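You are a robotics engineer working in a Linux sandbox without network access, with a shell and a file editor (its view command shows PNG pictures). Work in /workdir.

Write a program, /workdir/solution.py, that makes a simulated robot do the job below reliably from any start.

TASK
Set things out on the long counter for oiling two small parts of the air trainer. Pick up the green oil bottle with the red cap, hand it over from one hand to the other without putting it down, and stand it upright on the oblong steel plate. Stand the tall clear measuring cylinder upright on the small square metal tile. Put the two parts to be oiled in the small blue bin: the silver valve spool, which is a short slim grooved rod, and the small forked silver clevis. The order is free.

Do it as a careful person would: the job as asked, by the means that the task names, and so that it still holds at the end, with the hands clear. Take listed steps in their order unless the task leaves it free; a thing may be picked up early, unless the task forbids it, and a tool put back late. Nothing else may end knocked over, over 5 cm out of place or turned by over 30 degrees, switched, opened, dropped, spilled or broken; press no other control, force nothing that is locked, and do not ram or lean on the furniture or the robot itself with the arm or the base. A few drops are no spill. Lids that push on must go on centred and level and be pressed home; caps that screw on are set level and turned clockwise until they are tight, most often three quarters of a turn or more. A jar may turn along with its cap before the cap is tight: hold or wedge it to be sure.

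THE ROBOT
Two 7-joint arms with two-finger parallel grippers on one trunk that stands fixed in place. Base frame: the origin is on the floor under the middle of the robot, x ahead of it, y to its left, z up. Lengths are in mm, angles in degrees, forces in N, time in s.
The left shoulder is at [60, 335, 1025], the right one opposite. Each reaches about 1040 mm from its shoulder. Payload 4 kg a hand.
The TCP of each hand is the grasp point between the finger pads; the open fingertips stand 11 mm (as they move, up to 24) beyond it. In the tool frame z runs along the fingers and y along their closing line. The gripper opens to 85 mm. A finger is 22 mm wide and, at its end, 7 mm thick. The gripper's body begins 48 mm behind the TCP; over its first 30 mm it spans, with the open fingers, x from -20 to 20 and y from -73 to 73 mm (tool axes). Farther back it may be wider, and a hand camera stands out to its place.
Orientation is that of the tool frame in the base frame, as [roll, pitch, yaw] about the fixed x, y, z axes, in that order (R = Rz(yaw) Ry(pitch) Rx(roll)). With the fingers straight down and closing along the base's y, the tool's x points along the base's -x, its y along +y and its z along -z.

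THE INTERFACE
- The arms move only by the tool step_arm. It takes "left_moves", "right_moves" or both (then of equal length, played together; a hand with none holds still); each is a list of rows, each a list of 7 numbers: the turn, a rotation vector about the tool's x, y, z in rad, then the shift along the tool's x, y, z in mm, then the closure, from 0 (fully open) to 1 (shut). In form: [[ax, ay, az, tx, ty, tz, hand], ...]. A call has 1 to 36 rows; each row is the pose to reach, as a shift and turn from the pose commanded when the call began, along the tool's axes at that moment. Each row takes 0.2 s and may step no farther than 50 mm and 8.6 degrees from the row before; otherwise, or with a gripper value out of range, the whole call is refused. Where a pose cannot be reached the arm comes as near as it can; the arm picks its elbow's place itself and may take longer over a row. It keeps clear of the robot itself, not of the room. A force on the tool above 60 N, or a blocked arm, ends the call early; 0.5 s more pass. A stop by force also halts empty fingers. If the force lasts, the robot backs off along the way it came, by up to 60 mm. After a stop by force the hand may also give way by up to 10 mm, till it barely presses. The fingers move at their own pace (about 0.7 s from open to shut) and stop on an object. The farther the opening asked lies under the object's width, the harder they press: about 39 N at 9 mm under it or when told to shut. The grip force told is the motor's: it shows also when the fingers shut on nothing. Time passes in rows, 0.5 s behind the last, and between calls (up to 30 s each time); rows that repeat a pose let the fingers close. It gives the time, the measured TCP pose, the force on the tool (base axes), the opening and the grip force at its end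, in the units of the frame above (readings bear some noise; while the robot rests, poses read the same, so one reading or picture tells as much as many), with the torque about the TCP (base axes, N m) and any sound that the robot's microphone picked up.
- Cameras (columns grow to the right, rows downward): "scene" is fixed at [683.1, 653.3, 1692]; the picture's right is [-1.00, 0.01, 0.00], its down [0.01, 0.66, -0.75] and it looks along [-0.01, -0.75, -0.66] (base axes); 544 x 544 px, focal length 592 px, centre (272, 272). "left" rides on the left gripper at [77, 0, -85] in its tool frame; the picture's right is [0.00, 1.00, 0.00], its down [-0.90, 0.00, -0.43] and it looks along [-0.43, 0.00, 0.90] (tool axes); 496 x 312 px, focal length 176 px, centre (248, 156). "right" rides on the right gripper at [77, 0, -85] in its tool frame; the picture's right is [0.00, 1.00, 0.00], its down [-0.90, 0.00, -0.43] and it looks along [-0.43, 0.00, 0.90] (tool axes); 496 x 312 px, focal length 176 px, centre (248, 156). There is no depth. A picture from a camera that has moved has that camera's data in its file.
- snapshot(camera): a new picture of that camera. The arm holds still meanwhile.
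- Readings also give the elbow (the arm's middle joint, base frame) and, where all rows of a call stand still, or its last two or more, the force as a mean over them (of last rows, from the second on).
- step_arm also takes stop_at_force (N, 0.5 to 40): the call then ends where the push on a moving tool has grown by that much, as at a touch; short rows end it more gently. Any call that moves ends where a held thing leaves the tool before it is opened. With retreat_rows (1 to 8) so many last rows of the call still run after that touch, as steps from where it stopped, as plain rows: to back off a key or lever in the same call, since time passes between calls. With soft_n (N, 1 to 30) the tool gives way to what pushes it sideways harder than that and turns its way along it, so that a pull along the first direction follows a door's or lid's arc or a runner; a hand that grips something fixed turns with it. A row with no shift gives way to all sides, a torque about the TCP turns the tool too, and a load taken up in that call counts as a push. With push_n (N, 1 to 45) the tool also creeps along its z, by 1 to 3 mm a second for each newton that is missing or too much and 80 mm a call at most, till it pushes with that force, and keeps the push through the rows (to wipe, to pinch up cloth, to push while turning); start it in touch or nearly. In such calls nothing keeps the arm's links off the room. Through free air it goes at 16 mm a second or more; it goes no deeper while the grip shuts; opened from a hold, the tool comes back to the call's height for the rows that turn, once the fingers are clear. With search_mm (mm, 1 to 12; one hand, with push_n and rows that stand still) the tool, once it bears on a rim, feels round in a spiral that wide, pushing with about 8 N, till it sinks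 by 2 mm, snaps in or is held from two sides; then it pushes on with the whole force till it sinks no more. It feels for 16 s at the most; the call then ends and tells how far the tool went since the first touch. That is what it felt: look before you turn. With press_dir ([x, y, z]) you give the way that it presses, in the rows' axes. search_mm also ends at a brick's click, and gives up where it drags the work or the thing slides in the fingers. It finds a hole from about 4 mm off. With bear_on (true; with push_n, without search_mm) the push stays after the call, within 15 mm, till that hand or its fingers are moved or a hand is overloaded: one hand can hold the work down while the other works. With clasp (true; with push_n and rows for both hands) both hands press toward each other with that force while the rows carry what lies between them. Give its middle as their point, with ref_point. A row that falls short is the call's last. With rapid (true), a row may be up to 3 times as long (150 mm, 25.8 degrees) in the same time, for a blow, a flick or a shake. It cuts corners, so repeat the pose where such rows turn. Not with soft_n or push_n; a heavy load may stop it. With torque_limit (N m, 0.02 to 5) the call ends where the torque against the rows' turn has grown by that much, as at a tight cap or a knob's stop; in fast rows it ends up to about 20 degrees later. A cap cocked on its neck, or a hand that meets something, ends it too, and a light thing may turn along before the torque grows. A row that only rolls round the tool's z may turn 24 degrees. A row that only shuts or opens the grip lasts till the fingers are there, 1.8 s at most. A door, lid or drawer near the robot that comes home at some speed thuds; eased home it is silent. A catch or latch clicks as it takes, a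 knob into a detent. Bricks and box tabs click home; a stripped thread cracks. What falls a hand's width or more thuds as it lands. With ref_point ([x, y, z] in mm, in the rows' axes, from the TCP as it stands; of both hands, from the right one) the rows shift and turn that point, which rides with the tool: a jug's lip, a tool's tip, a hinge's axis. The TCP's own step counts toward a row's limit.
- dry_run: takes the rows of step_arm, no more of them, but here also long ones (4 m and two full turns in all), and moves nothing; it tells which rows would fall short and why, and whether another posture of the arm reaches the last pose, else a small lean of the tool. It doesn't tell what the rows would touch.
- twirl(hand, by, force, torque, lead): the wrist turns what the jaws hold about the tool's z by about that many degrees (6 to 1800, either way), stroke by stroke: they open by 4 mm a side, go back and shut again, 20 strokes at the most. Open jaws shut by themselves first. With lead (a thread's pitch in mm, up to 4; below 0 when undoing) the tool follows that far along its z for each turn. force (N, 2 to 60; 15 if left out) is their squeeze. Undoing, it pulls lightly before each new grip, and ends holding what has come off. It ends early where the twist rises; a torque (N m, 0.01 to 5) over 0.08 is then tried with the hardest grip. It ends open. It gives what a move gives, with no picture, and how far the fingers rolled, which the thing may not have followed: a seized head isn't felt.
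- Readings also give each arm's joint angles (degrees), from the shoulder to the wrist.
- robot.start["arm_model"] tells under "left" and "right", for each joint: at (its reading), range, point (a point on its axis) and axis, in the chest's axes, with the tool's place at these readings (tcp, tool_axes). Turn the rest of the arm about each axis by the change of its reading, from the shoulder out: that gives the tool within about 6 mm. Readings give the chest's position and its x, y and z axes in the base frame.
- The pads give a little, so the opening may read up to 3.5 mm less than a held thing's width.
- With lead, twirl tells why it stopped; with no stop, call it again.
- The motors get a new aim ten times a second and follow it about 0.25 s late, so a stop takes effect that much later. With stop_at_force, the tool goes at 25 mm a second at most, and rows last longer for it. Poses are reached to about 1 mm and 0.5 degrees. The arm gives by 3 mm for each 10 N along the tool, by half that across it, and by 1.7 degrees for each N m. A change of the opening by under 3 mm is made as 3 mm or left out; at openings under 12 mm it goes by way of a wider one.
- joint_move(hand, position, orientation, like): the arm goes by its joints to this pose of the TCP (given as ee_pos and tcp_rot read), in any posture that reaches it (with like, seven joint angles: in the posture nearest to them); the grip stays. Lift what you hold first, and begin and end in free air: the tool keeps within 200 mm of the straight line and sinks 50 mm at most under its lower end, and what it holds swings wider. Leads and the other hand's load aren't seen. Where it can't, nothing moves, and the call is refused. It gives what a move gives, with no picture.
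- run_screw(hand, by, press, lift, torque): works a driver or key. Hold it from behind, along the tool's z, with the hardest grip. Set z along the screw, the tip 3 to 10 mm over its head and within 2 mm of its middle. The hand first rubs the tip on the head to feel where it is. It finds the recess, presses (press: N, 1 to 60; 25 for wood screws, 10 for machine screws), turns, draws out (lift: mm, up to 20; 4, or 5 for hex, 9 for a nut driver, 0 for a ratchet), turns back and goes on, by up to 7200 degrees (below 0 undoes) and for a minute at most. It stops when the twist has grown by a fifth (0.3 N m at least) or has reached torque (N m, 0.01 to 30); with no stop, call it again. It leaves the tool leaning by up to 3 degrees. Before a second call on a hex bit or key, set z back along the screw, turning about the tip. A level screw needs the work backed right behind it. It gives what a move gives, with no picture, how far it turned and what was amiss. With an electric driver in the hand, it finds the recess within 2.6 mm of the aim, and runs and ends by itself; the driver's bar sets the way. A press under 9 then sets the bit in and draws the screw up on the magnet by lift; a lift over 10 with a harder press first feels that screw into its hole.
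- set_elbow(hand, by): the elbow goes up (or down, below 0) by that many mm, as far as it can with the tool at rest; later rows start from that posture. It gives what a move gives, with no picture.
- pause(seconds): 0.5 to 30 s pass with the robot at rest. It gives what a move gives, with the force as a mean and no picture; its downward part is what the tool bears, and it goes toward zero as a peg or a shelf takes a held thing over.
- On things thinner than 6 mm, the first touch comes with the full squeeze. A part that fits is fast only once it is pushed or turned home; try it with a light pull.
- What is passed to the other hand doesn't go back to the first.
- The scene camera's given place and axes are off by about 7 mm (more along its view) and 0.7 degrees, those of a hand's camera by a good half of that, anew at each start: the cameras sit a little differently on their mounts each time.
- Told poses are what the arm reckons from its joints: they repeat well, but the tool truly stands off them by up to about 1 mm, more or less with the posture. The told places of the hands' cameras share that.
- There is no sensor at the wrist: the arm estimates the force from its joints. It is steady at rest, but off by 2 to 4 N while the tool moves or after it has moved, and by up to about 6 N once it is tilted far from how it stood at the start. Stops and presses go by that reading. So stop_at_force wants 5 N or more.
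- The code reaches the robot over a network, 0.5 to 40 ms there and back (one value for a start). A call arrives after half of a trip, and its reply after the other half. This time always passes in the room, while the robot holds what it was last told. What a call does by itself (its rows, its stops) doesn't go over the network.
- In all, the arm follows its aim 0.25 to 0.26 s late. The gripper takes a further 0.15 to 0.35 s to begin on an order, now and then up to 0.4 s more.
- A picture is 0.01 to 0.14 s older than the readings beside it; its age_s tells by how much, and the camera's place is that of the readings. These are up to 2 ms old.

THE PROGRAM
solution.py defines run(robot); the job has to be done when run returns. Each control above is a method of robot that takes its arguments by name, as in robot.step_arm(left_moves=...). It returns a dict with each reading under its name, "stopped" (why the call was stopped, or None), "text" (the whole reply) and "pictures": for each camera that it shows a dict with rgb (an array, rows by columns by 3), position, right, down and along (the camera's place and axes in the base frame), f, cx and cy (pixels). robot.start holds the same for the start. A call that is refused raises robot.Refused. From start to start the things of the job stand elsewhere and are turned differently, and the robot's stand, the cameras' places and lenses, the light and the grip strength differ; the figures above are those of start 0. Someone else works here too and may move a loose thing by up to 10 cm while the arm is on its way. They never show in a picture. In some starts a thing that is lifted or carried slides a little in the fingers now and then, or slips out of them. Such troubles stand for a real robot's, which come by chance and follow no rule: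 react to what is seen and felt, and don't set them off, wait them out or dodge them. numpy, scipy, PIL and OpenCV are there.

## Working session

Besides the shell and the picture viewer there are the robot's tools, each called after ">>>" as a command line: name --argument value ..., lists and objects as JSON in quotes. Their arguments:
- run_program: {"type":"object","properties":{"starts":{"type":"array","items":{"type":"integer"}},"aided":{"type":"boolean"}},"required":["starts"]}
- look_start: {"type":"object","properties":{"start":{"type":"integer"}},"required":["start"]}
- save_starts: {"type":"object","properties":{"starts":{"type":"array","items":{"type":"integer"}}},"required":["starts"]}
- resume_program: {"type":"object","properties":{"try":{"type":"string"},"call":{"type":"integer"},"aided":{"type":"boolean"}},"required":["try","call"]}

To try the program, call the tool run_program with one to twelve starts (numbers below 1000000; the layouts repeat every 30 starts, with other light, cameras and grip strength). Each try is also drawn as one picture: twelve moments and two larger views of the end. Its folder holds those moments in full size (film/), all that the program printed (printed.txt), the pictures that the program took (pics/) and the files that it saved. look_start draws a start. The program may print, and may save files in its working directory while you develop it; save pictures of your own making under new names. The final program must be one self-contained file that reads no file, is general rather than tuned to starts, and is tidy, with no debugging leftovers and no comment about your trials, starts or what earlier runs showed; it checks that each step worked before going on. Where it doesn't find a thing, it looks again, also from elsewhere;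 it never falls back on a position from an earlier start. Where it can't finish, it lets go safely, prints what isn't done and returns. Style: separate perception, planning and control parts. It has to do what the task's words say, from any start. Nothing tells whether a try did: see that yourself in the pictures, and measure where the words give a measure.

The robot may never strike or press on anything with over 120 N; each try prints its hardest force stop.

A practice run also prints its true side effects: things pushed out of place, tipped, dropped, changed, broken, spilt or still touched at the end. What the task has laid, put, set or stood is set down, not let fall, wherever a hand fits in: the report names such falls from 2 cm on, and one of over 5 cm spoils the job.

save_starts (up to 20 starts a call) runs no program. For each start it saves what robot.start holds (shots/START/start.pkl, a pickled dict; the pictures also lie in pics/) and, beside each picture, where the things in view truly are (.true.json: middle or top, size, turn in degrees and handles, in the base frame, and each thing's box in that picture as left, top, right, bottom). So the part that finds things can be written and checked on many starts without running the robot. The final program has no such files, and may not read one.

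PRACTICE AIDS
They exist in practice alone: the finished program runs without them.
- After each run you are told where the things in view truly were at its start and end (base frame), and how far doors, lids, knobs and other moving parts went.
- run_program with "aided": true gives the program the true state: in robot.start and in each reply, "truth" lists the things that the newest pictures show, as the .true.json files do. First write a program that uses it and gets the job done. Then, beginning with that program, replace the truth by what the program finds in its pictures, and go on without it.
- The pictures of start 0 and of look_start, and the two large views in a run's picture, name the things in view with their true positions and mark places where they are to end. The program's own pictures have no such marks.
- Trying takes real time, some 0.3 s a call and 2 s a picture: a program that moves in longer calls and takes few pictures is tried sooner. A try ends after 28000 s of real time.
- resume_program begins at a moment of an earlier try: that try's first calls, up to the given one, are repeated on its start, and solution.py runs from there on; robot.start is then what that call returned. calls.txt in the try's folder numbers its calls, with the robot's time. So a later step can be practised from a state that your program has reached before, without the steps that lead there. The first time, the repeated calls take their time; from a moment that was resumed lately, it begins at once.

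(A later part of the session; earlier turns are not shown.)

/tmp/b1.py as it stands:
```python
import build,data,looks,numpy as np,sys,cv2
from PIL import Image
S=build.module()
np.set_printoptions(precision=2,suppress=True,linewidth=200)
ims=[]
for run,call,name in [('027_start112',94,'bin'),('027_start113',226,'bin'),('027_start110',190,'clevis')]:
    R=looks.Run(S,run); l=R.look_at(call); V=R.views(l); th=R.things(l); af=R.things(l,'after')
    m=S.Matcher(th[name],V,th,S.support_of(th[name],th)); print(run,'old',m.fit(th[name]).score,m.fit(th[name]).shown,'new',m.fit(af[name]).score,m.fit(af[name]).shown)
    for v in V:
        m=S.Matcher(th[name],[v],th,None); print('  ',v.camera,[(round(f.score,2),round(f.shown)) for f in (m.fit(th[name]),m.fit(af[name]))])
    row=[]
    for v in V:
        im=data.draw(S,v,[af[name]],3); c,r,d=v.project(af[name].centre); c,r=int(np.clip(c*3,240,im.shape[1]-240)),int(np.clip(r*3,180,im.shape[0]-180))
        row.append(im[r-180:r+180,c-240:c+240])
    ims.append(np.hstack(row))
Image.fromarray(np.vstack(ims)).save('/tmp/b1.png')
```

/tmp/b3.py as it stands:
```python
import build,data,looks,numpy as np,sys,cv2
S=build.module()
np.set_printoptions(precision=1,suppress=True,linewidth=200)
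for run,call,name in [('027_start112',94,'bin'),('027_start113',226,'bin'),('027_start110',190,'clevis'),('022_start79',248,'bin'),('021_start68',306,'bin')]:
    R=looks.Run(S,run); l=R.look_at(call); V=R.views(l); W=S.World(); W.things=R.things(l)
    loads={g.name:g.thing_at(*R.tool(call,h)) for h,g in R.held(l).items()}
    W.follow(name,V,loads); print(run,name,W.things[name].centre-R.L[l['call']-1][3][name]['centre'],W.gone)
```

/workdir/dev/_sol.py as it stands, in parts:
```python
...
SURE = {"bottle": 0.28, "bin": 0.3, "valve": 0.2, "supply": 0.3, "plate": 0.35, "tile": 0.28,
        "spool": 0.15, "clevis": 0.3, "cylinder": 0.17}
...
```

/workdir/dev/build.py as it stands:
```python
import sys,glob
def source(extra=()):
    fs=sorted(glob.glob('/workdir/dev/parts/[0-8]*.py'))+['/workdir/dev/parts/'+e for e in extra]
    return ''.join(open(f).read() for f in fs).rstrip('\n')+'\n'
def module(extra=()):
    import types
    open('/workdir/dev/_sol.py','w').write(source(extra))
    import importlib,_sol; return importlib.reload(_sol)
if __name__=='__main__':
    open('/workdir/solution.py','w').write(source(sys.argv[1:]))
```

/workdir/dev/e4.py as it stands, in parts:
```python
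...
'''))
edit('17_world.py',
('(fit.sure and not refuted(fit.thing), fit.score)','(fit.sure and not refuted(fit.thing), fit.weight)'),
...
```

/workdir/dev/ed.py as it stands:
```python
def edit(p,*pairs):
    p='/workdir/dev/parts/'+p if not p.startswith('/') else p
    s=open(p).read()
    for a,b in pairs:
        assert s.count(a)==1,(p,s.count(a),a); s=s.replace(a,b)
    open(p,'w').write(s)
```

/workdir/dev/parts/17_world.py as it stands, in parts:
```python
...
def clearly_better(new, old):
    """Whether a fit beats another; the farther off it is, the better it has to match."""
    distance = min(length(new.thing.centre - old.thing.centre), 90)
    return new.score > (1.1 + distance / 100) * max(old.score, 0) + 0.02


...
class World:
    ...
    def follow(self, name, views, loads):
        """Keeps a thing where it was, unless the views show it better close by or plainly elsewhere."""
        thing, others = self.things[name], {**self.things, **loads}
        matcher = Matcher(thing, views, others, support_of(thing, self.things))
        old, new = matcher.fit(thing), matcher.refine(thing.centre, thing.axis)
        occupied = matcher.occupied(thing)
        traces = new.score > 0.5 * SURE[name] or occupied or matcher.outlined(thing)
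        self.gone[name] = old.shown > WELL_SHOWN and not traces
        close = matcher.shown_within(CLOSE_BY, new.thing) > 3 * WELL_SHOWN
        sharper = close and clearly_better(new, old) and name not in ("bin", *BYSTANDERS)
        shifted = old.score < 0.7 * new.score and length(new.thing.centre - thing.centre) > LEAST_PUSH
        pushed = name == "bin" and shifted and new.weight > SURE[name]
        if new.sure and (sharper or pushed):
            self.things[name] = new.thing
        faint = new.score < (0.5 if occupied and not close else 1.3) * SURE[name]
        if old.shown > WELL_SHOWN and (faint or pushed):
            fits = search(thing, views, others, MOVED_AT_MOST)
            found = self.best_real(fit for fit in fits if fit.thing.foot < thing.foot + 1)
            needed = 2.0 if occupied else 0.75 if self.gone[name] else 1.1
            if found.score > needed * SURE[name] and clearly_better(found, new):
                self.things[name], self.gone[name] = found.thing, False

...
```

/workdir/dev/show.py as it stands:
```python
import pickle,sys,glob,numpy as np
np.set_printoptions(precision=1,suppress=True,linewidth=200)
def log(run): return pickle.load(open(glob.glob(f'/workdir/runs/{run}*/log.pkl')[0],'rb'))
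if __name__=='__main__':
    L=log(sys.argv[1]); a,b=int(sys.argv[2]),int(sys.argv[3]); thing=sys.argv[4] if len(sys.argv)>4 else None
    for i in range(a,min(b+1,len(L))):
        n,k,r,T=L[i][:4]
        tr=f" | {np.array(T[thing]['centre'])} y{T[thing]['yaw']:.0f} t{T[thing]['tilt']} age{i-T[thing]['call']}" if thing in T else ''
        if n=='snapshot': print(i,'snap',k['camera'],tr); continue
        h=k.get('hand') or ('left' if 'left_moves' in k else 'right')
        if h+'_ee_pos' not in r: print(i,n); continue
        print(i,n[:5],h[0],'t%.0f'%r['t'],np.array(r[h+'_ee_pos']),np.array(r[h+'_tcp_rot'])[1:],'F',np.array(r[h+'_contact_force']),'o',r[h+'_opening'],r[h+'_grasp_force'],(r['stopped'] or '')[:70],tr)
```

>>> run_program --starts '[120,121,122,123,124,125,126,127,128,129,130,131]' --aided true

```text
start 120: the program ran to its end; ended at 332 s after 314 calls; force stops 0; side effects: none; picture: runs/029_start120/film.png
truly, at the start (base frame, mm): air tool oil can middle [477.0, -425.0, 985.0], turned 146.0 degrees; steel slide plate middle [858.0, -147.0, 906.0], turned -132.0 degrees; measuring cylinder middle [646.0, -442.0, 985.0], turned 151.0 degrees; polished metal tile middle [902.0, 62.0, 904.0], turned -130.0 degrees; valve spool middle [827.0, 270.0, 983.0], turned -90.0 degrees; bin blue top [473.0, 41.0, 903.0], turned 14.0 degrees; rod clevis middle [540.0, -170.0, 910.0], turned -34.0 degrees; parts bin middle [473.0, 41.0, 925.0], turned 14.0 degrees
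truly, at the end (base frame, mm): air tool oil can middle [857.0, -148.0, 997.0], turned 136.0 degrees; steel slide plate middle [858.0, -147.0, 906.0], turned -132.0 degrees; measuring cylinder middle [902.0, 63.0, 994.0], turned 165.0 degrees; polished metal tile middle [902.0, 62.0, 904.0], turned -130.0 degrees; valve spool middle [444.0, 34.0, 911.0], turned -75.0 degrees; bin blue top [473.0, 41.0, 903.0], turned 14.0 degrees; rod clevis middle [486.0, 40.0, 913.0], turned -31.0 degrees; counter reset button middle [703.0, 420.0, 1108.0], slid to -0.0 (shut 0.0, open 5.0); relay box stop button middle [703.0, 475.0, 1108.0], slid to -0.0 (shut 0.0, open 5.0); relay box start button middle [703.0, 530.0, 1108.0], slid to -0.0 (shut 0.0, open 5.0); relay box power switch middle [709.0, 610.0, 1148.0], turned to 0.0 degrees (shut 0.0, open 90.0)
truly, parts that move: counter reset button slides from 0 (shut) to 5 (open) mm: -0 at the start, -0 to -0 on the way, -0 at the end; relay box stop button slides from 0 (shut) to 5 (open) mm: -0 at the start, -0 to -0 on the way, -0 at the end; relay box start button slides from 0 (shut) to 5 (open) mm: -0 at the start, -0 to -0 on the way, -0 at the end; relay box power switch turns from 0 (shut) to 90 (open) degrees: 0 at the start, 0 to 0 on the way, 0 at the end; fourth cupboard right door turns from 0 (shut) to 100 (open) degrees: 0 at the start, 0 to 0 on the way, 0 at the end; fourth cupboard left door turns from 0 (shut) to 100 (open) degrees: 0 at the start, 0 to 0 on the way, 0 at the end
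17 bottle l 18 
117 clevis l 25 
186 cylinder r 30 
250 spool l -2 
calls 315 looks 65 cpu 101

start 121: the program ran to its end; ended at 341 s after 296 calls; force stops 0; side effects: none; picture: runs/029_start121/film.png
truly, at the start (base frame, mm): air tool oil can middle [774.0, -285.0, 985.0], turned -71.0 degrees; steel slide plate middle [883.0, -119.0, 906.0], turned 22.0 degrees; measuring cylinder middle [606.0, 44.0, 985.0], turned 35.0 degrees; polished metal tile middle [856.0, 67.0, 904.0], turned 80.0 degrees; valve spool middle [879.0, 320.0, 983.0], turned -90.0 degrees; bin blue top [719.0, 206.0, 903.0], turned -86.0 degrees; rod clevis middle [607.0, -262.0, 910.0], turned -138.0 degrees
truly, at the end (base frame, mm): air tool oil can middle [882.0, -118.0, 997.0], turned -142.0 degrees; steel slide plate middle [883.0, -119.0, 906.0], turned 22.0 degrees; measuring cylinder middle [854.0, 66.0, 994.0], turned 35.0 degrees; polished metal tile middle [856.0, 67.0, 904.0], turned 80.0 degrees; valve spool middle [700.0, 225.0, 911.0], turned -131.0 degrees; bin blue top [719.0, 206.0, 903.0], turned -86.0 degrees; rod clevis middle [727.0, 203.0, 913.0], turned -131.0 degrees; relay box stop button middle [703.0, 525.0, 1108.0], slid to -0.0 (shut 0.0, open 5.0); relay box start button middle [703.0, 580.0, 1108.0], slid to -0.0 (shut 0.0, open 5.0)
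truly, parts that move: counter reset button slides from 0 (shut) to 5 (open) mm: -0 at the start, -0 to -0 on the way, -0 at the end; relay box stop button slides from 0 (shut) to 5 (open) mm: -0 at the start, -0 to -0 on the way, -0 at the end; relay box start button slides from 0 (shut) to 5 (open) mm: -0 at the start, -0 to -0 on the way, -0 at the end; relay box power switch turns from 0 (shut) to 90 (open) degrees: 0 at the start, 0 to 0 on the way, 0 at the end; fourth cupboard right door turns from 0 (shut) to 100 (open) degrees: 0 at the start, 0 to 0 on the way, 0 at the end; air trainer valve lever turns from -28 (shut) to 28 (open) degrees: -28 at the start, -28 to -28 on the way, -28 at the end
17 bottle l 7 
114 cylinder r 36 
157 clevis l 16 
225 spool l -2 
  call 291 WRONG spool [ 8.8 -8.2  0. ] tilt 58
calls 297 looks 61 cpu 136

start 122: the program ran to its end; ended at 396 s after 352 calls; force stops 0; side effects: none; picture: runs/029_start122/film.png
truly, at the start (base frame, mm): air tool oil can middle [857.0, -612.0, 985.0], turned 74.0 degrees; steel slide plate middle [945.0, -418.0, 906.0], turned 38.0 degrees; measuring cylinder middle [736.0, -249.0, 985.0], turned 36.0 degrees; polished metal tile middle [835.0, -234.0, 904.0], turned 58.0 degrees; valve spool middle [902.0, 270.0, 983.0], turned -90.0 degrees; bin blue top [649.0, 178.0, 903.0], turned 100.0 degrees; rod clevis middle [584.0, -103.0, 910.0], turned -122.0 degrees; parts bin middle [649.0, 178.0, 925.0], turned 100.0 degrees
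truly, at the end (base frame, mm): air tool oil can middle [946.0, -418.0, 997.0], turned -56.0 degrees; steel slide plate middle [945.0, -418.0, 906.0], turned 38.0 degrees; measuring cylinder middle [835.0, -235.0, 994.0], turned 36.0 degrees; polished metal tile middle [835.0, -234.0, 904.0], turned 58.0 degrees; valve spool middle [644.0, 182.0, 911.0], turned -126.0 degrees; bin blue top [649.0, 178.0, 903.0], turned 100.0 degrees; rod clevis middle [665.0, 169.0, 913.0], turned -126.0 degrees
truly, parts that move: counter reset button slides from 0 (shut) to 5 (open) mm: -0 at the start, -0 to -0 on the way, -0 at the end; shock absorber rod slides from 0 (shut) to 23 (open) mm: -0 at the start, -0 to -0 on the way, -0 at the end; fourth cupboard left door turns from 0 (shut) to 100 (open) degrees: 0 at the start, 0 to 0 on the way, 0 at the end
17 bottle r 8 aside
75 bottle l 8 
  call 94 moved bin [ 0.6 11.6  0. ]
  call 94 WRONG bin [ 1.2 10.5  0. ] tilt 0
182 cylinder r 29 
221 clevis l 21 
  call 275 moved bin [  1.4 -11.    0. ]
289 spool l -2 
calls 353 looks 73 cpu 155

start 123: the program ran to its end; ended at 389 s after 345 calls; force stops 0; side effects: none; picture: runs/029_start123/film.png
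truly, at the start (base frame, mm): air tool oil can middle [494.0, -510.0, 985.0], turned 101.0 degrees; steel slide plate middle [736.0, -282.0, 906.0], turned -66.0 degrees; measuring cylinder middle [694.0, -413.0, 985.0], turned 49.0 degrees; polished metal tile middle [871.0, -58.0, 904.0], turned -85.0 degrees; valve spool middle [780.0, 189.0, 983.0], turned -90.0 degrees; bin blue top [592.0, 115.0, 903.0], turned 20.0 degrees; rod clevis middle [543.0, -280.0, 910.0], turned -36.0 degrees; parts bin middle [592.0, 115.0, 925.0], turned 20.0 degrees
truly, at the end (base frame, mm): air tool oil can middle [736.0, -283.0, 997.0], turned 15.0 degrees; steel slide plate middle [736.0, -282.0, 906.0], turned -66.0 degrees; measuring cylinder middle [873.0, -59.0, 994.0], turned 52.0 degrees; polished metal tile middle [871.0, -58.0, 904.0], turned -85.0 degrees; valve spool middle [581.0, 143.0, 911.0], turned -160.0 degrees; bin blue top [592.0, 115.0, 903.0], turned 20.0 degrees; rod clevis middle [601.0, 100.0, 913.0], turned -25.0 degrees; counter reset button middle [703.0, 470.0, 1108.0], slid to -0.0 (shut 0.0, open 5.0); relay box stop button middle [703.0, 525.0, 1108.0], slid to -0.0 (shut 0.0, open 5.0); relay box start button middle [703.0, 580.0, 1108.0], slid to -0.0 (shut 0.0, open 5.0)
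truly, parts that move: counter reset button slides from 0 (shut) to 5 (open) mm: -0 at the start, -0 to -0 on the way, -0 at the end; relay box stop button slides from 0 (shut) to 5 (open) mm: -0 at the start, -0 to -0 on the way, -0 at the end; relay box start button slides from 0 (shut) to 5 (open) mm: -0 at the start, -0 to -0 on the way, -0 at the end; air motor lever turns from -28 (shut) to 28 (open) degrees: 0 at the start, 0 to 0 on the way, 0 at the end; fourth cupboard right door turns from 0 (shut) to 100 (open) degrees: 0 at the start, 0 to 0 on the way, 0 at the end
17 bottle l 6 
118 clevis l 24 
190 cylinder r 34 
251 spool l -1 
calls 346 looks 72 cpu 158

start 124: the program ran to its end; ended at 357 s after 318 calls; force stops 0; side effects: none; picture: runs/029_start124/film.png
truly, at the start (base frame, mm): air tool oil can middle [563.0, -516.0, 985.0], turned 12.0 degrees; steel slide plate middle [765.0, -349.0, 906.0], turned 122.0 degrees; measuring cylinder middle [508.0, -18.0, 985.0], turned 150.0 degrees; polished metal tile middle [880.0, -7.0, 904.0], turned -112.0 degrees; valve spool middle [860.0, 320.0, 983.0], turned -90.0 degrees; bin blue top [639.0, 173.0, 903.0], turned 126.0 degrees; rod clevis middle [775.0, 77.0, 910.0], turned -100.0 degrees; parts bin middle [639.0, 173.0, 925.0], turned 126.0 degrees
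truly, at the end (base frame, mm): air tool oil can middle [764.0, -350.0, 997.0], turned -1.0 degrees; steel slide plate middle [765.0, -349.0, 906.0], turned 122.0 degrees; measuring cylinder middle [878.0, -7.0, 994.0], turned 173.0 degrees; polished metal tile middle [880.0, -7.0, 904.0], turned -112.0 degrees; valve spool middle [631.0, 173.0, 911.0], turned -98.0 degrees; bin blue top [639.0, 173.0, 903.0], turned 126.0 degrees; rod clevis middle [654.0, 169.0, 913.0], turned -99.0 degrees; counter reset button middle [703.0, 470.0, 1108.0], slid to -0.0 (shut 0.0, open 5.0); relay box stop button middle [703.0, 525.0, 1108.0], slid to -0.0 (shut 0.0, open 5.0); relay box start button middle [703.0, 580.0, 1108.0], slid to -0.0 (shut 0.0, open 5.0)
truly, parts that move: counter reset button slides from 0 (shut) to 5 (open) mm: -0 at the start, -0 to -0 on the way, -0 at the end; relay box stop button slides from 0 (shut) to 5 (open) mm: -0 at the start, -0 to -0 on the way, -0 at the end; relay box start button slides from 0 (shut) to 5 (open) mm: -0 at the start, -0 to -0 on the way, -0 at the end; air motor lever turns from -28 (shut) to 28 (open) degrees: 0 at the start, 0 to 0 on the way, 0 at the end; relay box power switch turns from 0 (shut) to 90 (open) degrees: 0 at the start, 0 to 0 on the way, 0 at the end; air trainer valve lever turns from -28 (shut) to 28 (open) degrees: -28 at the start, -28 to -28 on the way, -28 at the end
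17 bottle l -3 
113 cylinder l 32 
169 clevis l 20 
  call 190 moved clevis [ 13.  -56.1   0. ]
Planning anew: the clevis isn't where it was.
194 clevis l 15 
251 spool l 5 
calls 319 looks 66 cpu 130

start 125: the program ran to its end; ended at 362 s after 319 calls; force stops 0; side effects: none; picture: runs/029_start125/film.png
truly, at the start (base frame, mm): air tool oil can middle [481.0, -211.0, 985.0], turned 128.0 degrees; steel slide plate middle [821.0, -142.0, 906.0], turned -23.0 degrees; measuring cylinder middle [640.0, -366.0, 985.0], turned 56.0 degrees; polished metal tile middle [832.0, 184.0, 904.0], turned -128.0 degrees; valve spool middle [832.0, 370.0, 983.0], turned -90.0 degrees; bin blue top [620.0, 130.0, 903.0], turned 175.0 degrees; rod clevis middle [463.0, 76.0, 910.0], turned -169.0 degrees; parts bin middle [620.0, 130.0, 925.0], turned 175.0 degrees
truly, at the end (base frame, mm): air tool oil can middle [818.0, -145.0, 997.0], turned 44.0 degrees; steel slide plate middle [821.0, -142.0, 906.0], turned -23.0 degrees; measuring cylinder middle [833.0, 185.0, 994.0], turned 95.0 degrees; polished metal tile middle [832.0, 184.0, 904.0], turned -128.0 degrees; valve spool middle [619.0, 110.0, 911.0], turned 174.0 degrees; bin blue top [620.0, 130.0, 903.0], turned 175.0 degrees; rod clevis middle [636.0, 126.0, 913.0], turned 174.0 degrees; counter reset button middle [703.0, 520.0, 1108.0], slid to -0.0 (shut 0.0, open 5.0); relay box stop button middle [703.0, 575.0, 1108.0], slid to -0.0 (shut 0.0, open 5.0); relay box start button middle [703.0, 630.0, 1108.0], slid to -0.0 (shut 0.0, open 5.0)
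truly, parts that move: counter reset button slides from 0 (shut) to 5 (open) mm: -0 at the start, -0 to -0 on the way, -0 at the end; relay box stop button slides from 0 (shut) to 5 (open) mm: -0 at the start, -0 to -0 on the way, -0 at the end; relay box start button slides from 0 (shut) to 5 (open) mm: -0 at the start, -0 to -0 on the way, -0 at the end
17 bottle l 18 
109 cylinder l 36 
175 clevis l 21 
241 spool l -0 
  call 315 WRONG spool [-0.8 -9.9  0. ] tilt 23
calls 320 looks 67 cpu 145

start 126: the program ran to its end; ended at 505 s after 455 calls; force stops 0; side effects: none; picture: runs/029_start126/film.png
truly, at the start (base frame, mm): air tool oil can middle [545.0, -572.0, 985.0], turned -22.0 degrees; steel slide plate middle [701.0, -252.0, 906.0], turned 170.0 degrees; measuring cylinder middle [475.0, -455.0, 985.0], turned 160.0 degrees; polished metal tile middle [867.0, -40.0, 904.0], turned -99.0 degrees; valve spool middle [780.0, 217.0, 983.0], turned -90.0 degrees; bin blue top [499.0, -129.0, 903.0], turned 101.0 degrees; rod clevis middle [468.0, -7.0, 910.0], turned -74.0 degrees; parts bin middle [499.0, -129.0, 925.0], turned 101.0 degrees; power supply box middle [776.0, 218.0, 937.0], turned -98.0 degrees
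truly, at the end (base frame, mm): air tool oil can middle [699.0, -252.0, 997.0], turned 122.0 degrees; steel slide plate middle [701.0, -252.0, 906.0], turned 170.0 degrees; measuring cylinder middle [866.0, -40.0, 994.0], turned -168.0 degrees; polished metal tile middle [867.0, -40.0, 904.0], turned -99.0 degrees; valve spool middle [508.0, -116.0, 911.0], turned 147.0 degrees; bin blue top [499.0, -129.0, 903.0], turned 101.0 degrees; rod clevis middle [489.0, -146.0, 913.0], turned -33.0 degrees; counter reset button middle [703.0, 470.0, 1108.0], slid to -0.0 (shut 0.0, open 5.0); relay box stop button middle [703.0, 525.0, 1108.0], slid to -0.0 (shut 0.0, open 5.0); relay box start button middle [703.0, 580.0, 1108.0], slid to -0.0 (shut 0.0, open 5.0)
truly, parts that move: counter reset button slides from 0 (shut) to 5 (open) mm: -0 at the start, -0 to -0 on the way, -0 at the end; relay box stop button slides from 0 (shut) to 5 (open) mm: -0 at the start, -0 to -0 on the way, -0 at the end; relay box start button slides from 0 (shut) to 5 (open) mm: -0 at the start, -0 to -0 on the way, -0 at the end; fourth cupboard right door turns from 0 (shut) to 100 (open) degrees: 0 at the start, 0 to 0 on the way, 0 at the end
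17 cylinder l 36 
  call 53 slid cylinder to 148
Planning anew: the load has slid too far in the left hand.
65 cylinder l 36 
  call 100 slid cylinder to 143
Planning anew: the load has slid too far in the left hand.
121 bottle r 11 
  call 146 slid bottle to 111
  call 163 step_arm stopped in row 7 (right hand): the held thing left the tool; the commanded pose is now the
Planning anew: the right hand has no hold of the bottle.
190 bottle r 41 
279 clevis r 21 
344 cylinder l 30 
384 spool l 0 
calls 456 looks 91 cpu 139

start 127: the program ran to its end; ended at 327 s after 289 calls; force stops 0; side effects: none; picture: runs/029_start127/film.png
truly, at the start (base frame, mm): air tool oil can middle [710.0, -389.0, 985.0], turned 22.0 degrees; steel slide plate middle [699.0, -172.0, 906.0], turned 85.0 degrees; measuring cylinder middle [452.0, -401.0, 985.0], turned 15.0 degrees; polished metal tile middle [599.0, -185.0, 904.0], turned -87.0 degrees; valve spool middle [670.0, 320.0, 983.0], turned -90.0 degrees; bin blue top [476.0, -3.0, 903.0], turned -99.0 degrees; rod clevis middle [563.0, 104.0, 910.0], turned 53.0 degrees; parts bin middle [476.0, -3.0, 925.0], turned -99.0 degrees; power supply box middle [666.0, 320.0, 937.0], turned -98.0 degrees
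truly, at the end (base frame, mm): air tool oil can middle [700.0, -173.0, 997.0], turned 107.0 degrees; steel slide plate middle [699.0, -172.0, 906.0], turned 85.0 degrees; measuring cylinder middle [599.0, -185.0, 994.0], turned 40.0 degrees; polished metal tile middle [599.0, -185.0, 904.0], turned -87.0 degrees; valve spool middle [461.0, 14.0, 911.0], turned -144.0 degrees; bin blue top [476.0, -3.0, 903.0], turned -99.0 degrees; rod clevis middle [481.0, -14.0, 913.0], turned 35.0 degrees; counter reset button middle [703.0, 470.0, 1108.0], slid to -0.0 (shut 0.0, open 5.0); relay box stop button middle [703.0, 525.0, 1108.0], slid to -0.0 (shut 0.0, open 5.0); relay box start button middle [703.0, 580.0, 1108.0], slid to -0.0 (shut 0.0, open 5.0); power supply box middle [666.0, 320.0, 937.0], turned -98.0 degrees; valve body middle [670.0, -480.0, 917.0], turned -90.0 degrees
truly, parts that move: counter reset button slides from 0 (shut) to 5 (open) mm: -0 at the start, -0 to -0 on the way, -0 at the end; relay box stop button slides from 0 (shut) to 5 (open) mm: -0 at the start, -0 to -0 on the way, -0 at the end; relay box start button slides from 0 (shut) to 5 (open) mm: -0 at the start, -0 to -0 on the way, -0 at the end; fourth cupboard left door turns from 0 (shut) to 100 (open) degrees: 0 at the start, 0 to 0 on the way, 0 at the end; relay box power switch turns from 0 (shut) to 90 (open) degrees: 0 at the start, 0 to 0 on the way, 0 at the end
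17 bottle r 17 
106 cylinder l 34 
153 clevis l 12 
219 spool l 7 
calls 290 looks 60 cpu 129

start 128: the program ran to its end; ended at 333 s after 304 calls; force stops 0; side effects: none; picture: runs/029_start128/film.png
truly, at the start (base frame, mm): air tool oil can middle [516.0, -622.0, 985.0], turned 129.0 degrees; steel slide plate middle [829.0, -177.0, 906.0], turned -115.0 degrees; measuring cylinder middle [720.0, -420.0, 985.0], turned 112.0 degrees; polished metal tile middle [685.0, -150.0, 904.0], turned 104.0 degrees; valve spool middle [830.0, 203.0, 983.0], turned -90.0 degrees; bin blue top [536.0, -64.0, 903.0], turned 87.0 degrees; rod clevis middle [758.0, -35.0, 910.0], turned -57.0 degrees; parts bin middle [536.0, -64.0, 925.0], turned 87.0 degrees
truly, at the end (base frame, mm): air tool oil can middle [828.0, -175.0, 997.0], turned -58.0 degrees; steel slide plate middle [829.0, -177.0, 906.0], turned -115.0 degrees; measuring cylinder middle [685.0, -151.0, 994.0], turned 136.0 degrees; polished metal tile middle [685.0, -150.0, 904.0], turned 104.0 degrees; valve spool middle [531.0, -73.0, 911.0], turned -48.0 degrees; bin blue top [536.0, -64.0, 903.0], turned 87.0 degrees; rod clevis middle [546.0, -56.0, 913.0], turned -48.0 degrees
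truly, parts that move: counter reset button slides from 0 (shut) to 5 (open) mm: -0 at the start, -0 to -0 on the way, -0 at the end; fifth cupboard left door turns from 0 (shut) to 100 (open) degrees: 0 at the start, 0 to 0 on the way, 0 at the end; relay box stop button slides from 0 (shut) to 5 (open) mm: -0 at the start, -0 to -0 on the way, -0 at the end
17 bottle r -2 
125 clevis r 21 
193 cylinder r 36 
236 spool l -3 
calls 305 looks 63 cpu 108

start 129: the program ran to its end; ended at 344 s after 299 calls; force stops 0; side effects: none; picture: runs/029_start129/film.png
truly, at the start (base frame, mm): air tool oil can middle [633.0, -407.0, 985.0], turned 45.0 degrees; steel slide plate middle [897.0, -154.0, 906.0], turned 149.0 degrees; measuring cylinder middle [503.0, -158.0, 985.0], turned 126.0 degrees; polished metal tile middle [636.0, -3.0, 904.0], turned -132.0 degrees; valve spool middle [707.0, 320.0, 983.0], turned -90.0 degrees; bin blue top [572.0, 153.0, 903.0], turned -96.0 degrees; rod clevis middle [540.0, -27.0, 910.0], turned 20.0 degrees; parts bin middle [572.0, 153.0, 925.0], turned -96.0 degrees
truly, at the end (base frame, mm): air tool oil can middle [896.0, -152.0, 997.0], turned -15.0 degrees; steel slide plate middle [897.0, -154.0, 906.0], turned 149.0 degrees; measuring cylinder middle [635.0, -2.0, 994.0], turned 144.0 degrees; polished metal tile middle [636.0, -3.0, 904.0], turned -132.0 degrees; valve spool middle [589.0, 166.0, 911.0], turned -52.0 degrees; bin blue top [572.0, 153.0, 903.0], turned -96.0 degrees; rod clevis middle [566.0, 148.0, 913.0], turned -52.0 degrees; counter reset button middle [703.0, 470.0, 1108.0], slid to -0.0 (shut 0.0, open 5.0); relay box stop button middle [703.0, 525.0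, 1108.0], slid to -0.0 (shut 0.0, open 5.0); relay box start button middle [703.0, 580.0, 1108.0], slid to -0.0 (shut 0.0, open 5.0); parts bin middle [572.0, 153.0, 925.0], turned -96.0 degrees
truly, parts that move: counter reset button slides from 0 (shut) to 5 (open) mm: -0 at the start, -0 to -0 on the way, -0 at the end; relay box stop button slides from 0 (shut) to 5 (open) mm: -0 at the start, -0 to -0 on the way, -0 at the end; relay box start button slides from 0 (shut) to 5 (open) mm: -0 at the start, -0 to -0 on the way, -0 at the end; fourth cupboard left door turns from 0 (shut) to 100 (open) degrees: 0 at the start, 0 to 0 on the way, 0 at the end
17 clevis l 23 
  call 30 moved clevis [-82.1  37.1   0. ]
Planning anew: the clevis isn't where it was.
34 clevis l 21 
91 cylinder l 36 
134 bottle l 9 
232 spool l 5 
calls 300 looks 62 cpu 130

start 130: the program ran to its end; ended at 366 s after 294 calls; force stops 0; side effects: none; picture: runs/029_start130/film.png
truly, at the start (base frame, mm): air tool oil can middle [794.0, -535.0, 985.0], turned -152.0 degrees; steel slide plate middle [833.0, -169.0, 906.0], turned 12.0 degrees; measuring cylinder middle [552.0, -162.0, 985.0], turned 170.0 degrees; polished metal tile middle [696.0, -79.0, 904.0], turned -93.0 degrees; valve spool middle [880.0, 270.0, 983.0], turned -90.0 degrees; bin blue top [584.0, 86.0, 903.0], turned 157.0 degrees; rod clevis middle [707.0, -318.0, 910.0], turned -28.0 degrees; parts bin middle [584.0, 86.0, 925.0], turned 157.0 degrees
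truly, at the end (base frame, mm): air tool oil can middle [833.0, -167.0, 997.0], turned -92.0 degrees; steel slide plate middle [833.0, -169.0, 906.0], turned 12.0 degrees; measuring cylinder middle [696.0, -78.0, 994.0], turned -177.0 degrees; polished metal tile middle [696.0, -79.0, 904.0], turned -93.0 degrees; valve spool middle [576.0, 83.0, 911.0], turned -68.0 degrees; bin blue top [584.0, 86.0, 903.0], turned 157.0 degrees; rod clevis middle [599.0, 91.0, 913.0], turned -67.0 degrees; relay box stop button middle [703.0, 475.0, 1108.0], slid to -0.0 (shut 0.0, open 5.0); relay box start button middle [703.0, 530.0, 1108.0], slid to -0.0 (shut 0.0, open 5.0); relay box power switch middle [709.0, 610.0, 1148.0], turned to 0.0 degrees (shut 0.0, open 90.0)
truly, parts that move: counter reset button slides from 0 (shut) to 5 (open) mm: -0 at the start, -0 to -0 on the way, -0 at the end; relay box power switch turns from 0 (shut) to 90 (open) degrees: 0 at the start, 0 to 0 on the way, 0 at the end; relay box stop button slides from 0 (shut) to 5 (open) mm: -0 at the start, -0 to -0 on the way, -0 at the end; relay box start button slides from 0 (shut) to 5 (open) mm: -0 at the start, -0 to -0 on the way, -0 at the end; air trainer valve lever turns from -28 (shut) to 28 (open) degrees: -28 at the start, -28 to -28 on the way, -28 at the end
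17 bottle r 2 
117 cylinder l 36 
160 clevis r 22 
225 spool l 2 
calls 295 looks 60 cpu 151

start 131: the program ran to its end; ended at 397 s after 344 calls; force stops 0; side effects: none; picture: runs/029_start131/film.png
truly, at the start (base frame, mm): air tool oil can middle [698.0, -484.0, 985.0], turned 2.0 degrees; steel slide plate middle [888.0, 63.0, 906.0], turned 82.0 degrees; measuring cylinder middle [524.0, -334.0, 985.0], turned -85.0 degrees; polished metal tile middle [789.0, -173.0, 904.0], turned -141.0 degrees; valve spool middle [930.0, 320.0, 983.0], turned -90.0 degrees; bin blue top [662.0, 215.0, 903.0], turned -145.0 degrees; rod clevis middle [640.0, -135.0, 910.0], turned -47.0 degrees; parts bin middle [662.0, 215.0, 925.0], turned -145.0 degrees
truly, at the end (base frame, mm): air tool oil can middle [888.0, 63.0, 997.0], turned 127.0 degrees; steel slide plate middle [888.0, 63.0, 906.0], turned 82.0 degrees; measuring cylinder middle [790.0, -172.0, 994.0], turned -80.0 degrees; polished metal tile middle [789.0, -173.0, 904.0], turned -141.0 degrees; valve spool middle [646.0, 204.0, 911.0], turned -55.0 degrees; bin blue top [662.0, 215.0, 903.0], turned -144.0 degrees; rod clevis middle [676.0, 220.0, 913.0], turned -9.0 degrees; counter reset button middle [753.0, 470.0, 1108.0], slid to -0.0 (shut 0.0, open 5.0); relay box stop button middle [753.0, 525.0, 1108.0], slid to -0.0 (shut 0.0, open 5.0)
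truly, parts that move: counter reset button slides from 0 (shut) to 5 (open) mm: -0 at the start, -0 to -0 on the way, -0 at the end; relay box stop button slides from 0 (shut) to 5 (open) mm: -0 at the start, -0 to -0 on the way, -0 at the end; relay box start button slides from 0 (shut) to 5 (open) mm: -0 at the start, -0 to -0 on the way, -0 at the end
17 cylinder l 36 
68 bottle r 14 
170 clevis l 18 
  call 191 step_arm stopped in row 16 (left hand): the held thing left the tool; the commanded pose is now the
Planning anew: the left hand has no hold of the clevis.
215 clevis l 19 
289 spool l -6 
calls 345 looks 67 cpu 121
```

```bash
cd /workdir/dev; export OMP_NUM_THREADS=1 OPENBLAS_NUM_THREADS=1; sed -i "s/\[('027_start112',94,'bin'),('027_start113',226,'bin'),('027_start110',190,'clevis')\]/[('029_start122',94,'bin')]/" /tmp/b1.py; PYTHONPATH=.:$PYTHONPATH python3 /tmp/b1.py;  python3 show.py 029_start126 130 170 bottle | grep -v "snap left\|snap right" | cut -c1-220
```

```text
029_start122 old 0.302428767633544 563.5845336914062 new 0.4283391991895547 562.53515625
   scene [(np.float64(0.3), 564), (np.float64(0.43), 563)]
   left [(np.float64(0.0), 0), (np.float64(0.0), 0)]
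   right [(np.float64(0.0), 0), (np.float64(0.0), 0)]
132 joint r t178 [ 549.6 -493.5 1019. ] [-68.4 -94.1] F [ 3.1 -0.9 -1.4] o 85.1 0.1   | [ 545. -572.  985.] y-22 t0 age0
133 snap scene  | [ 545. -572.  985.] y-22 t0 age0
136 step_ r t181 [ 546.3 -539.9 1001.1] [-67.7 -94.1] F [3.8 0.  0.1] o 85.1 0.1   | [ 545. -572.  985.] y-22 t0 age0
137 snap scene  | [ 545. -572.  985.] y-22 t0 age0
140 step_ r t184 [ 543.7 -571.8  988. ] [-67.7 -94.1] F [ 3.1 -0.6 -1. ] o 85.1 0.0   | [ 545. -572.  985.] y-22 t0 age0
141 step_ r t186 [ 543.7 -571.8  988. ] [-67.7 -94. ] F [ 3.1 -0.5 -0.9] o 73.1 0.1   | [ 545. -572.  985.] y-22 t0 age0
142 step_ r t187 [ 544.2 -571.6  988.2] [-67.7 -94.2] F [ 2.9  0.3 -0.8] o 67.2 33.7   | [ 544. -572.  985.] y-23 t0 age0
143 step_ r t188 [ 544.2 -571.6 1016.1] [-67.6 -94. ] F [ 3.1 -1.1 -5.5] o 66.4 33.0   | [ 544. -572.  988.] y-26 t0 age0
144 snap scene  | [ 544. -572.  989.] y-26 t0 age0
147 step_ r t192 [ 547.  -555.7 1061.7] [-67.7 -82. ] F [ 3.  -0.8 -6.1] o 66.4 31.6   | [ 547. -556. 1034.] y-14 t0 age0
148 snap scene  | [ 547. -556. 1034.] y-14 t0 age0
151 step_ r t195 [ 553.9 -513.4 1060.6] [-67.9 -50.3] F [ 3.4  0.3 -5.7] o 66.4 32.2   | [ 554. -514. 1033.] y18 t1 age0
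152 snap scene  | [ 554. -514. 1033.] y18 t1 age0
155 step_ r t198 [ 560.6 -470.7 1060. ] [-67.8 -18.5] F [ 1.5  1.3 -7.6] o 66.4 32.0   | [ 561. -471. 1032.] y50 t0 age0
156 snap scene  | [ 561. -471. 1033.] y50 t0 age0
159 step_ r t201 [ 568.7 -429.9 1062.4] [-67.9  13. ] F [ 1.3  1.4 -7.8] o 66.4 31.9   | [ 569. -430. 1035.] y81 t0 age0
160 snap scene  | [ 569. -430. 1035.] y81 t0 age0
163 step_ r t204 [ 572.8 -398.6 1060.9] [-67.8  36.4] F [ 0.7  1.9 -3.6] o 57.1 0.1 stopped in row 7 (right hand): the held thing left the tool; the comma  | [ 572. -413.  985.] y93 t0 age0
164 step_ r t206 [ 573.  -398.8 1061. ] [-67.9  36.4] F [ 0.7  2.  -3.2] o 85.1 0.1   | [ 572. -413.  985.] y93 t0 age0
165 step_ r t208 [ 572.7 -398.5 1191.4] [-67.8  36.4] F [-0.3  1.7 -3.8] o 85.1 0.2   | [ 572. -413.  985.] y93 t0 age0
166 snap scene  | [ 572. -413.  985.] y93 t0 age0
169 joint r t212 [ 599.7 -657.2 1320. ] [-60.1  61.7] F [ 1.7  0.8 -3.7] o 85.1 0.1   | [ 572. -413.  985.] y93 t0 age0
170 joint r t214 [ 435.8 -807.4 1312.8] [-49.6  14.3] F [ 3.4 -0.4 -1.5] o 85.1 0.1   | [ 572. -413.  985.] y93 t0 age0
```

View /tmp/b1.png

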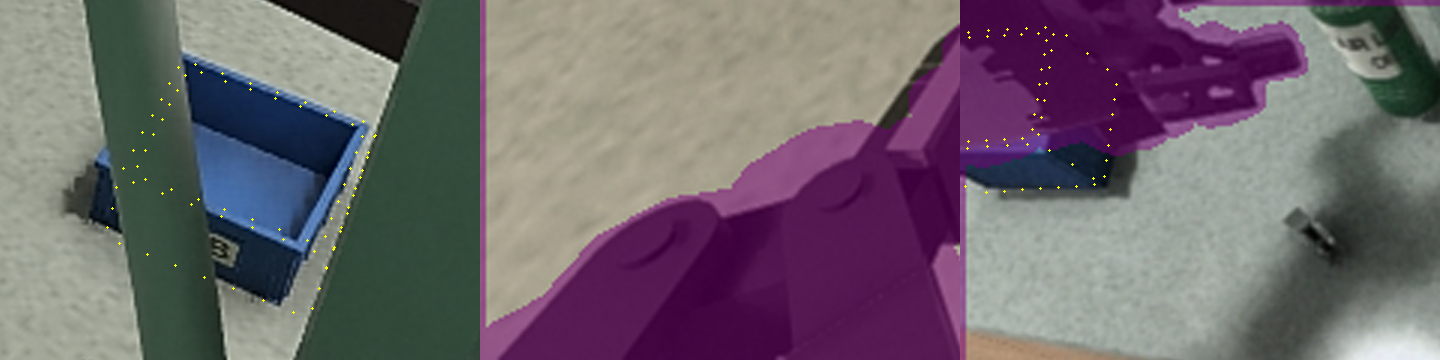

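```bash
cd /workdir/dev; export OMP_NUM_THREADS=1 OPENBLAS_NUM_THREADS=1; python3 - <<'E'
from ed import edit
edit('17_world.py',
('''            if found.score > needed * SURE[name] and clearly_better(found, new):
''','''            if (found.weight if name == "bin" else found.score) > needed * SURE[name] and clearly_better(found, new):
'''))
E
sed -i "s/\[('027_start112',94,'bin'),/[('029_start122',94,'bin'),('026_start100',79,'bin'),('027_start112',94,'bin'),/" /tmp/b3.py; PYTHONPATH=.:$PYTHONPATH python3 /tmp/b3.py; grep -h " moved " /workdir/runs/0{16,17,18,19,20,21,22,23,25,28,29}_*/printed.txt | grep "^  call" | awk '{print $4}' | sort | uniq -c; python3 build.py 90_truth.py
```

```text
029_start122 bin [ 0.6 -1.1  0. ] {'bin': False}
026_start100 bin [ 1.6 -2.6  0. ] {'bin': False}
027_start112 bin [-0.9 -1.9  0. ] {'bin': np.False_}
027_start113 bin [-0.1 -2.1  0. ] {'bin': False}
027_start110 clevis [0.  1.5 0. ] {'clevis': False}
022_start79 bin [-1.1 -0.1  0. ] {'bin': False}
021_start68 bin [-1.9 -1.   0. ] {'bin': False}
     10 bin
      1 bottle
     22 clevis
      4 plate
     13 spool
      1 supply
      2 tile
      3 valve
```

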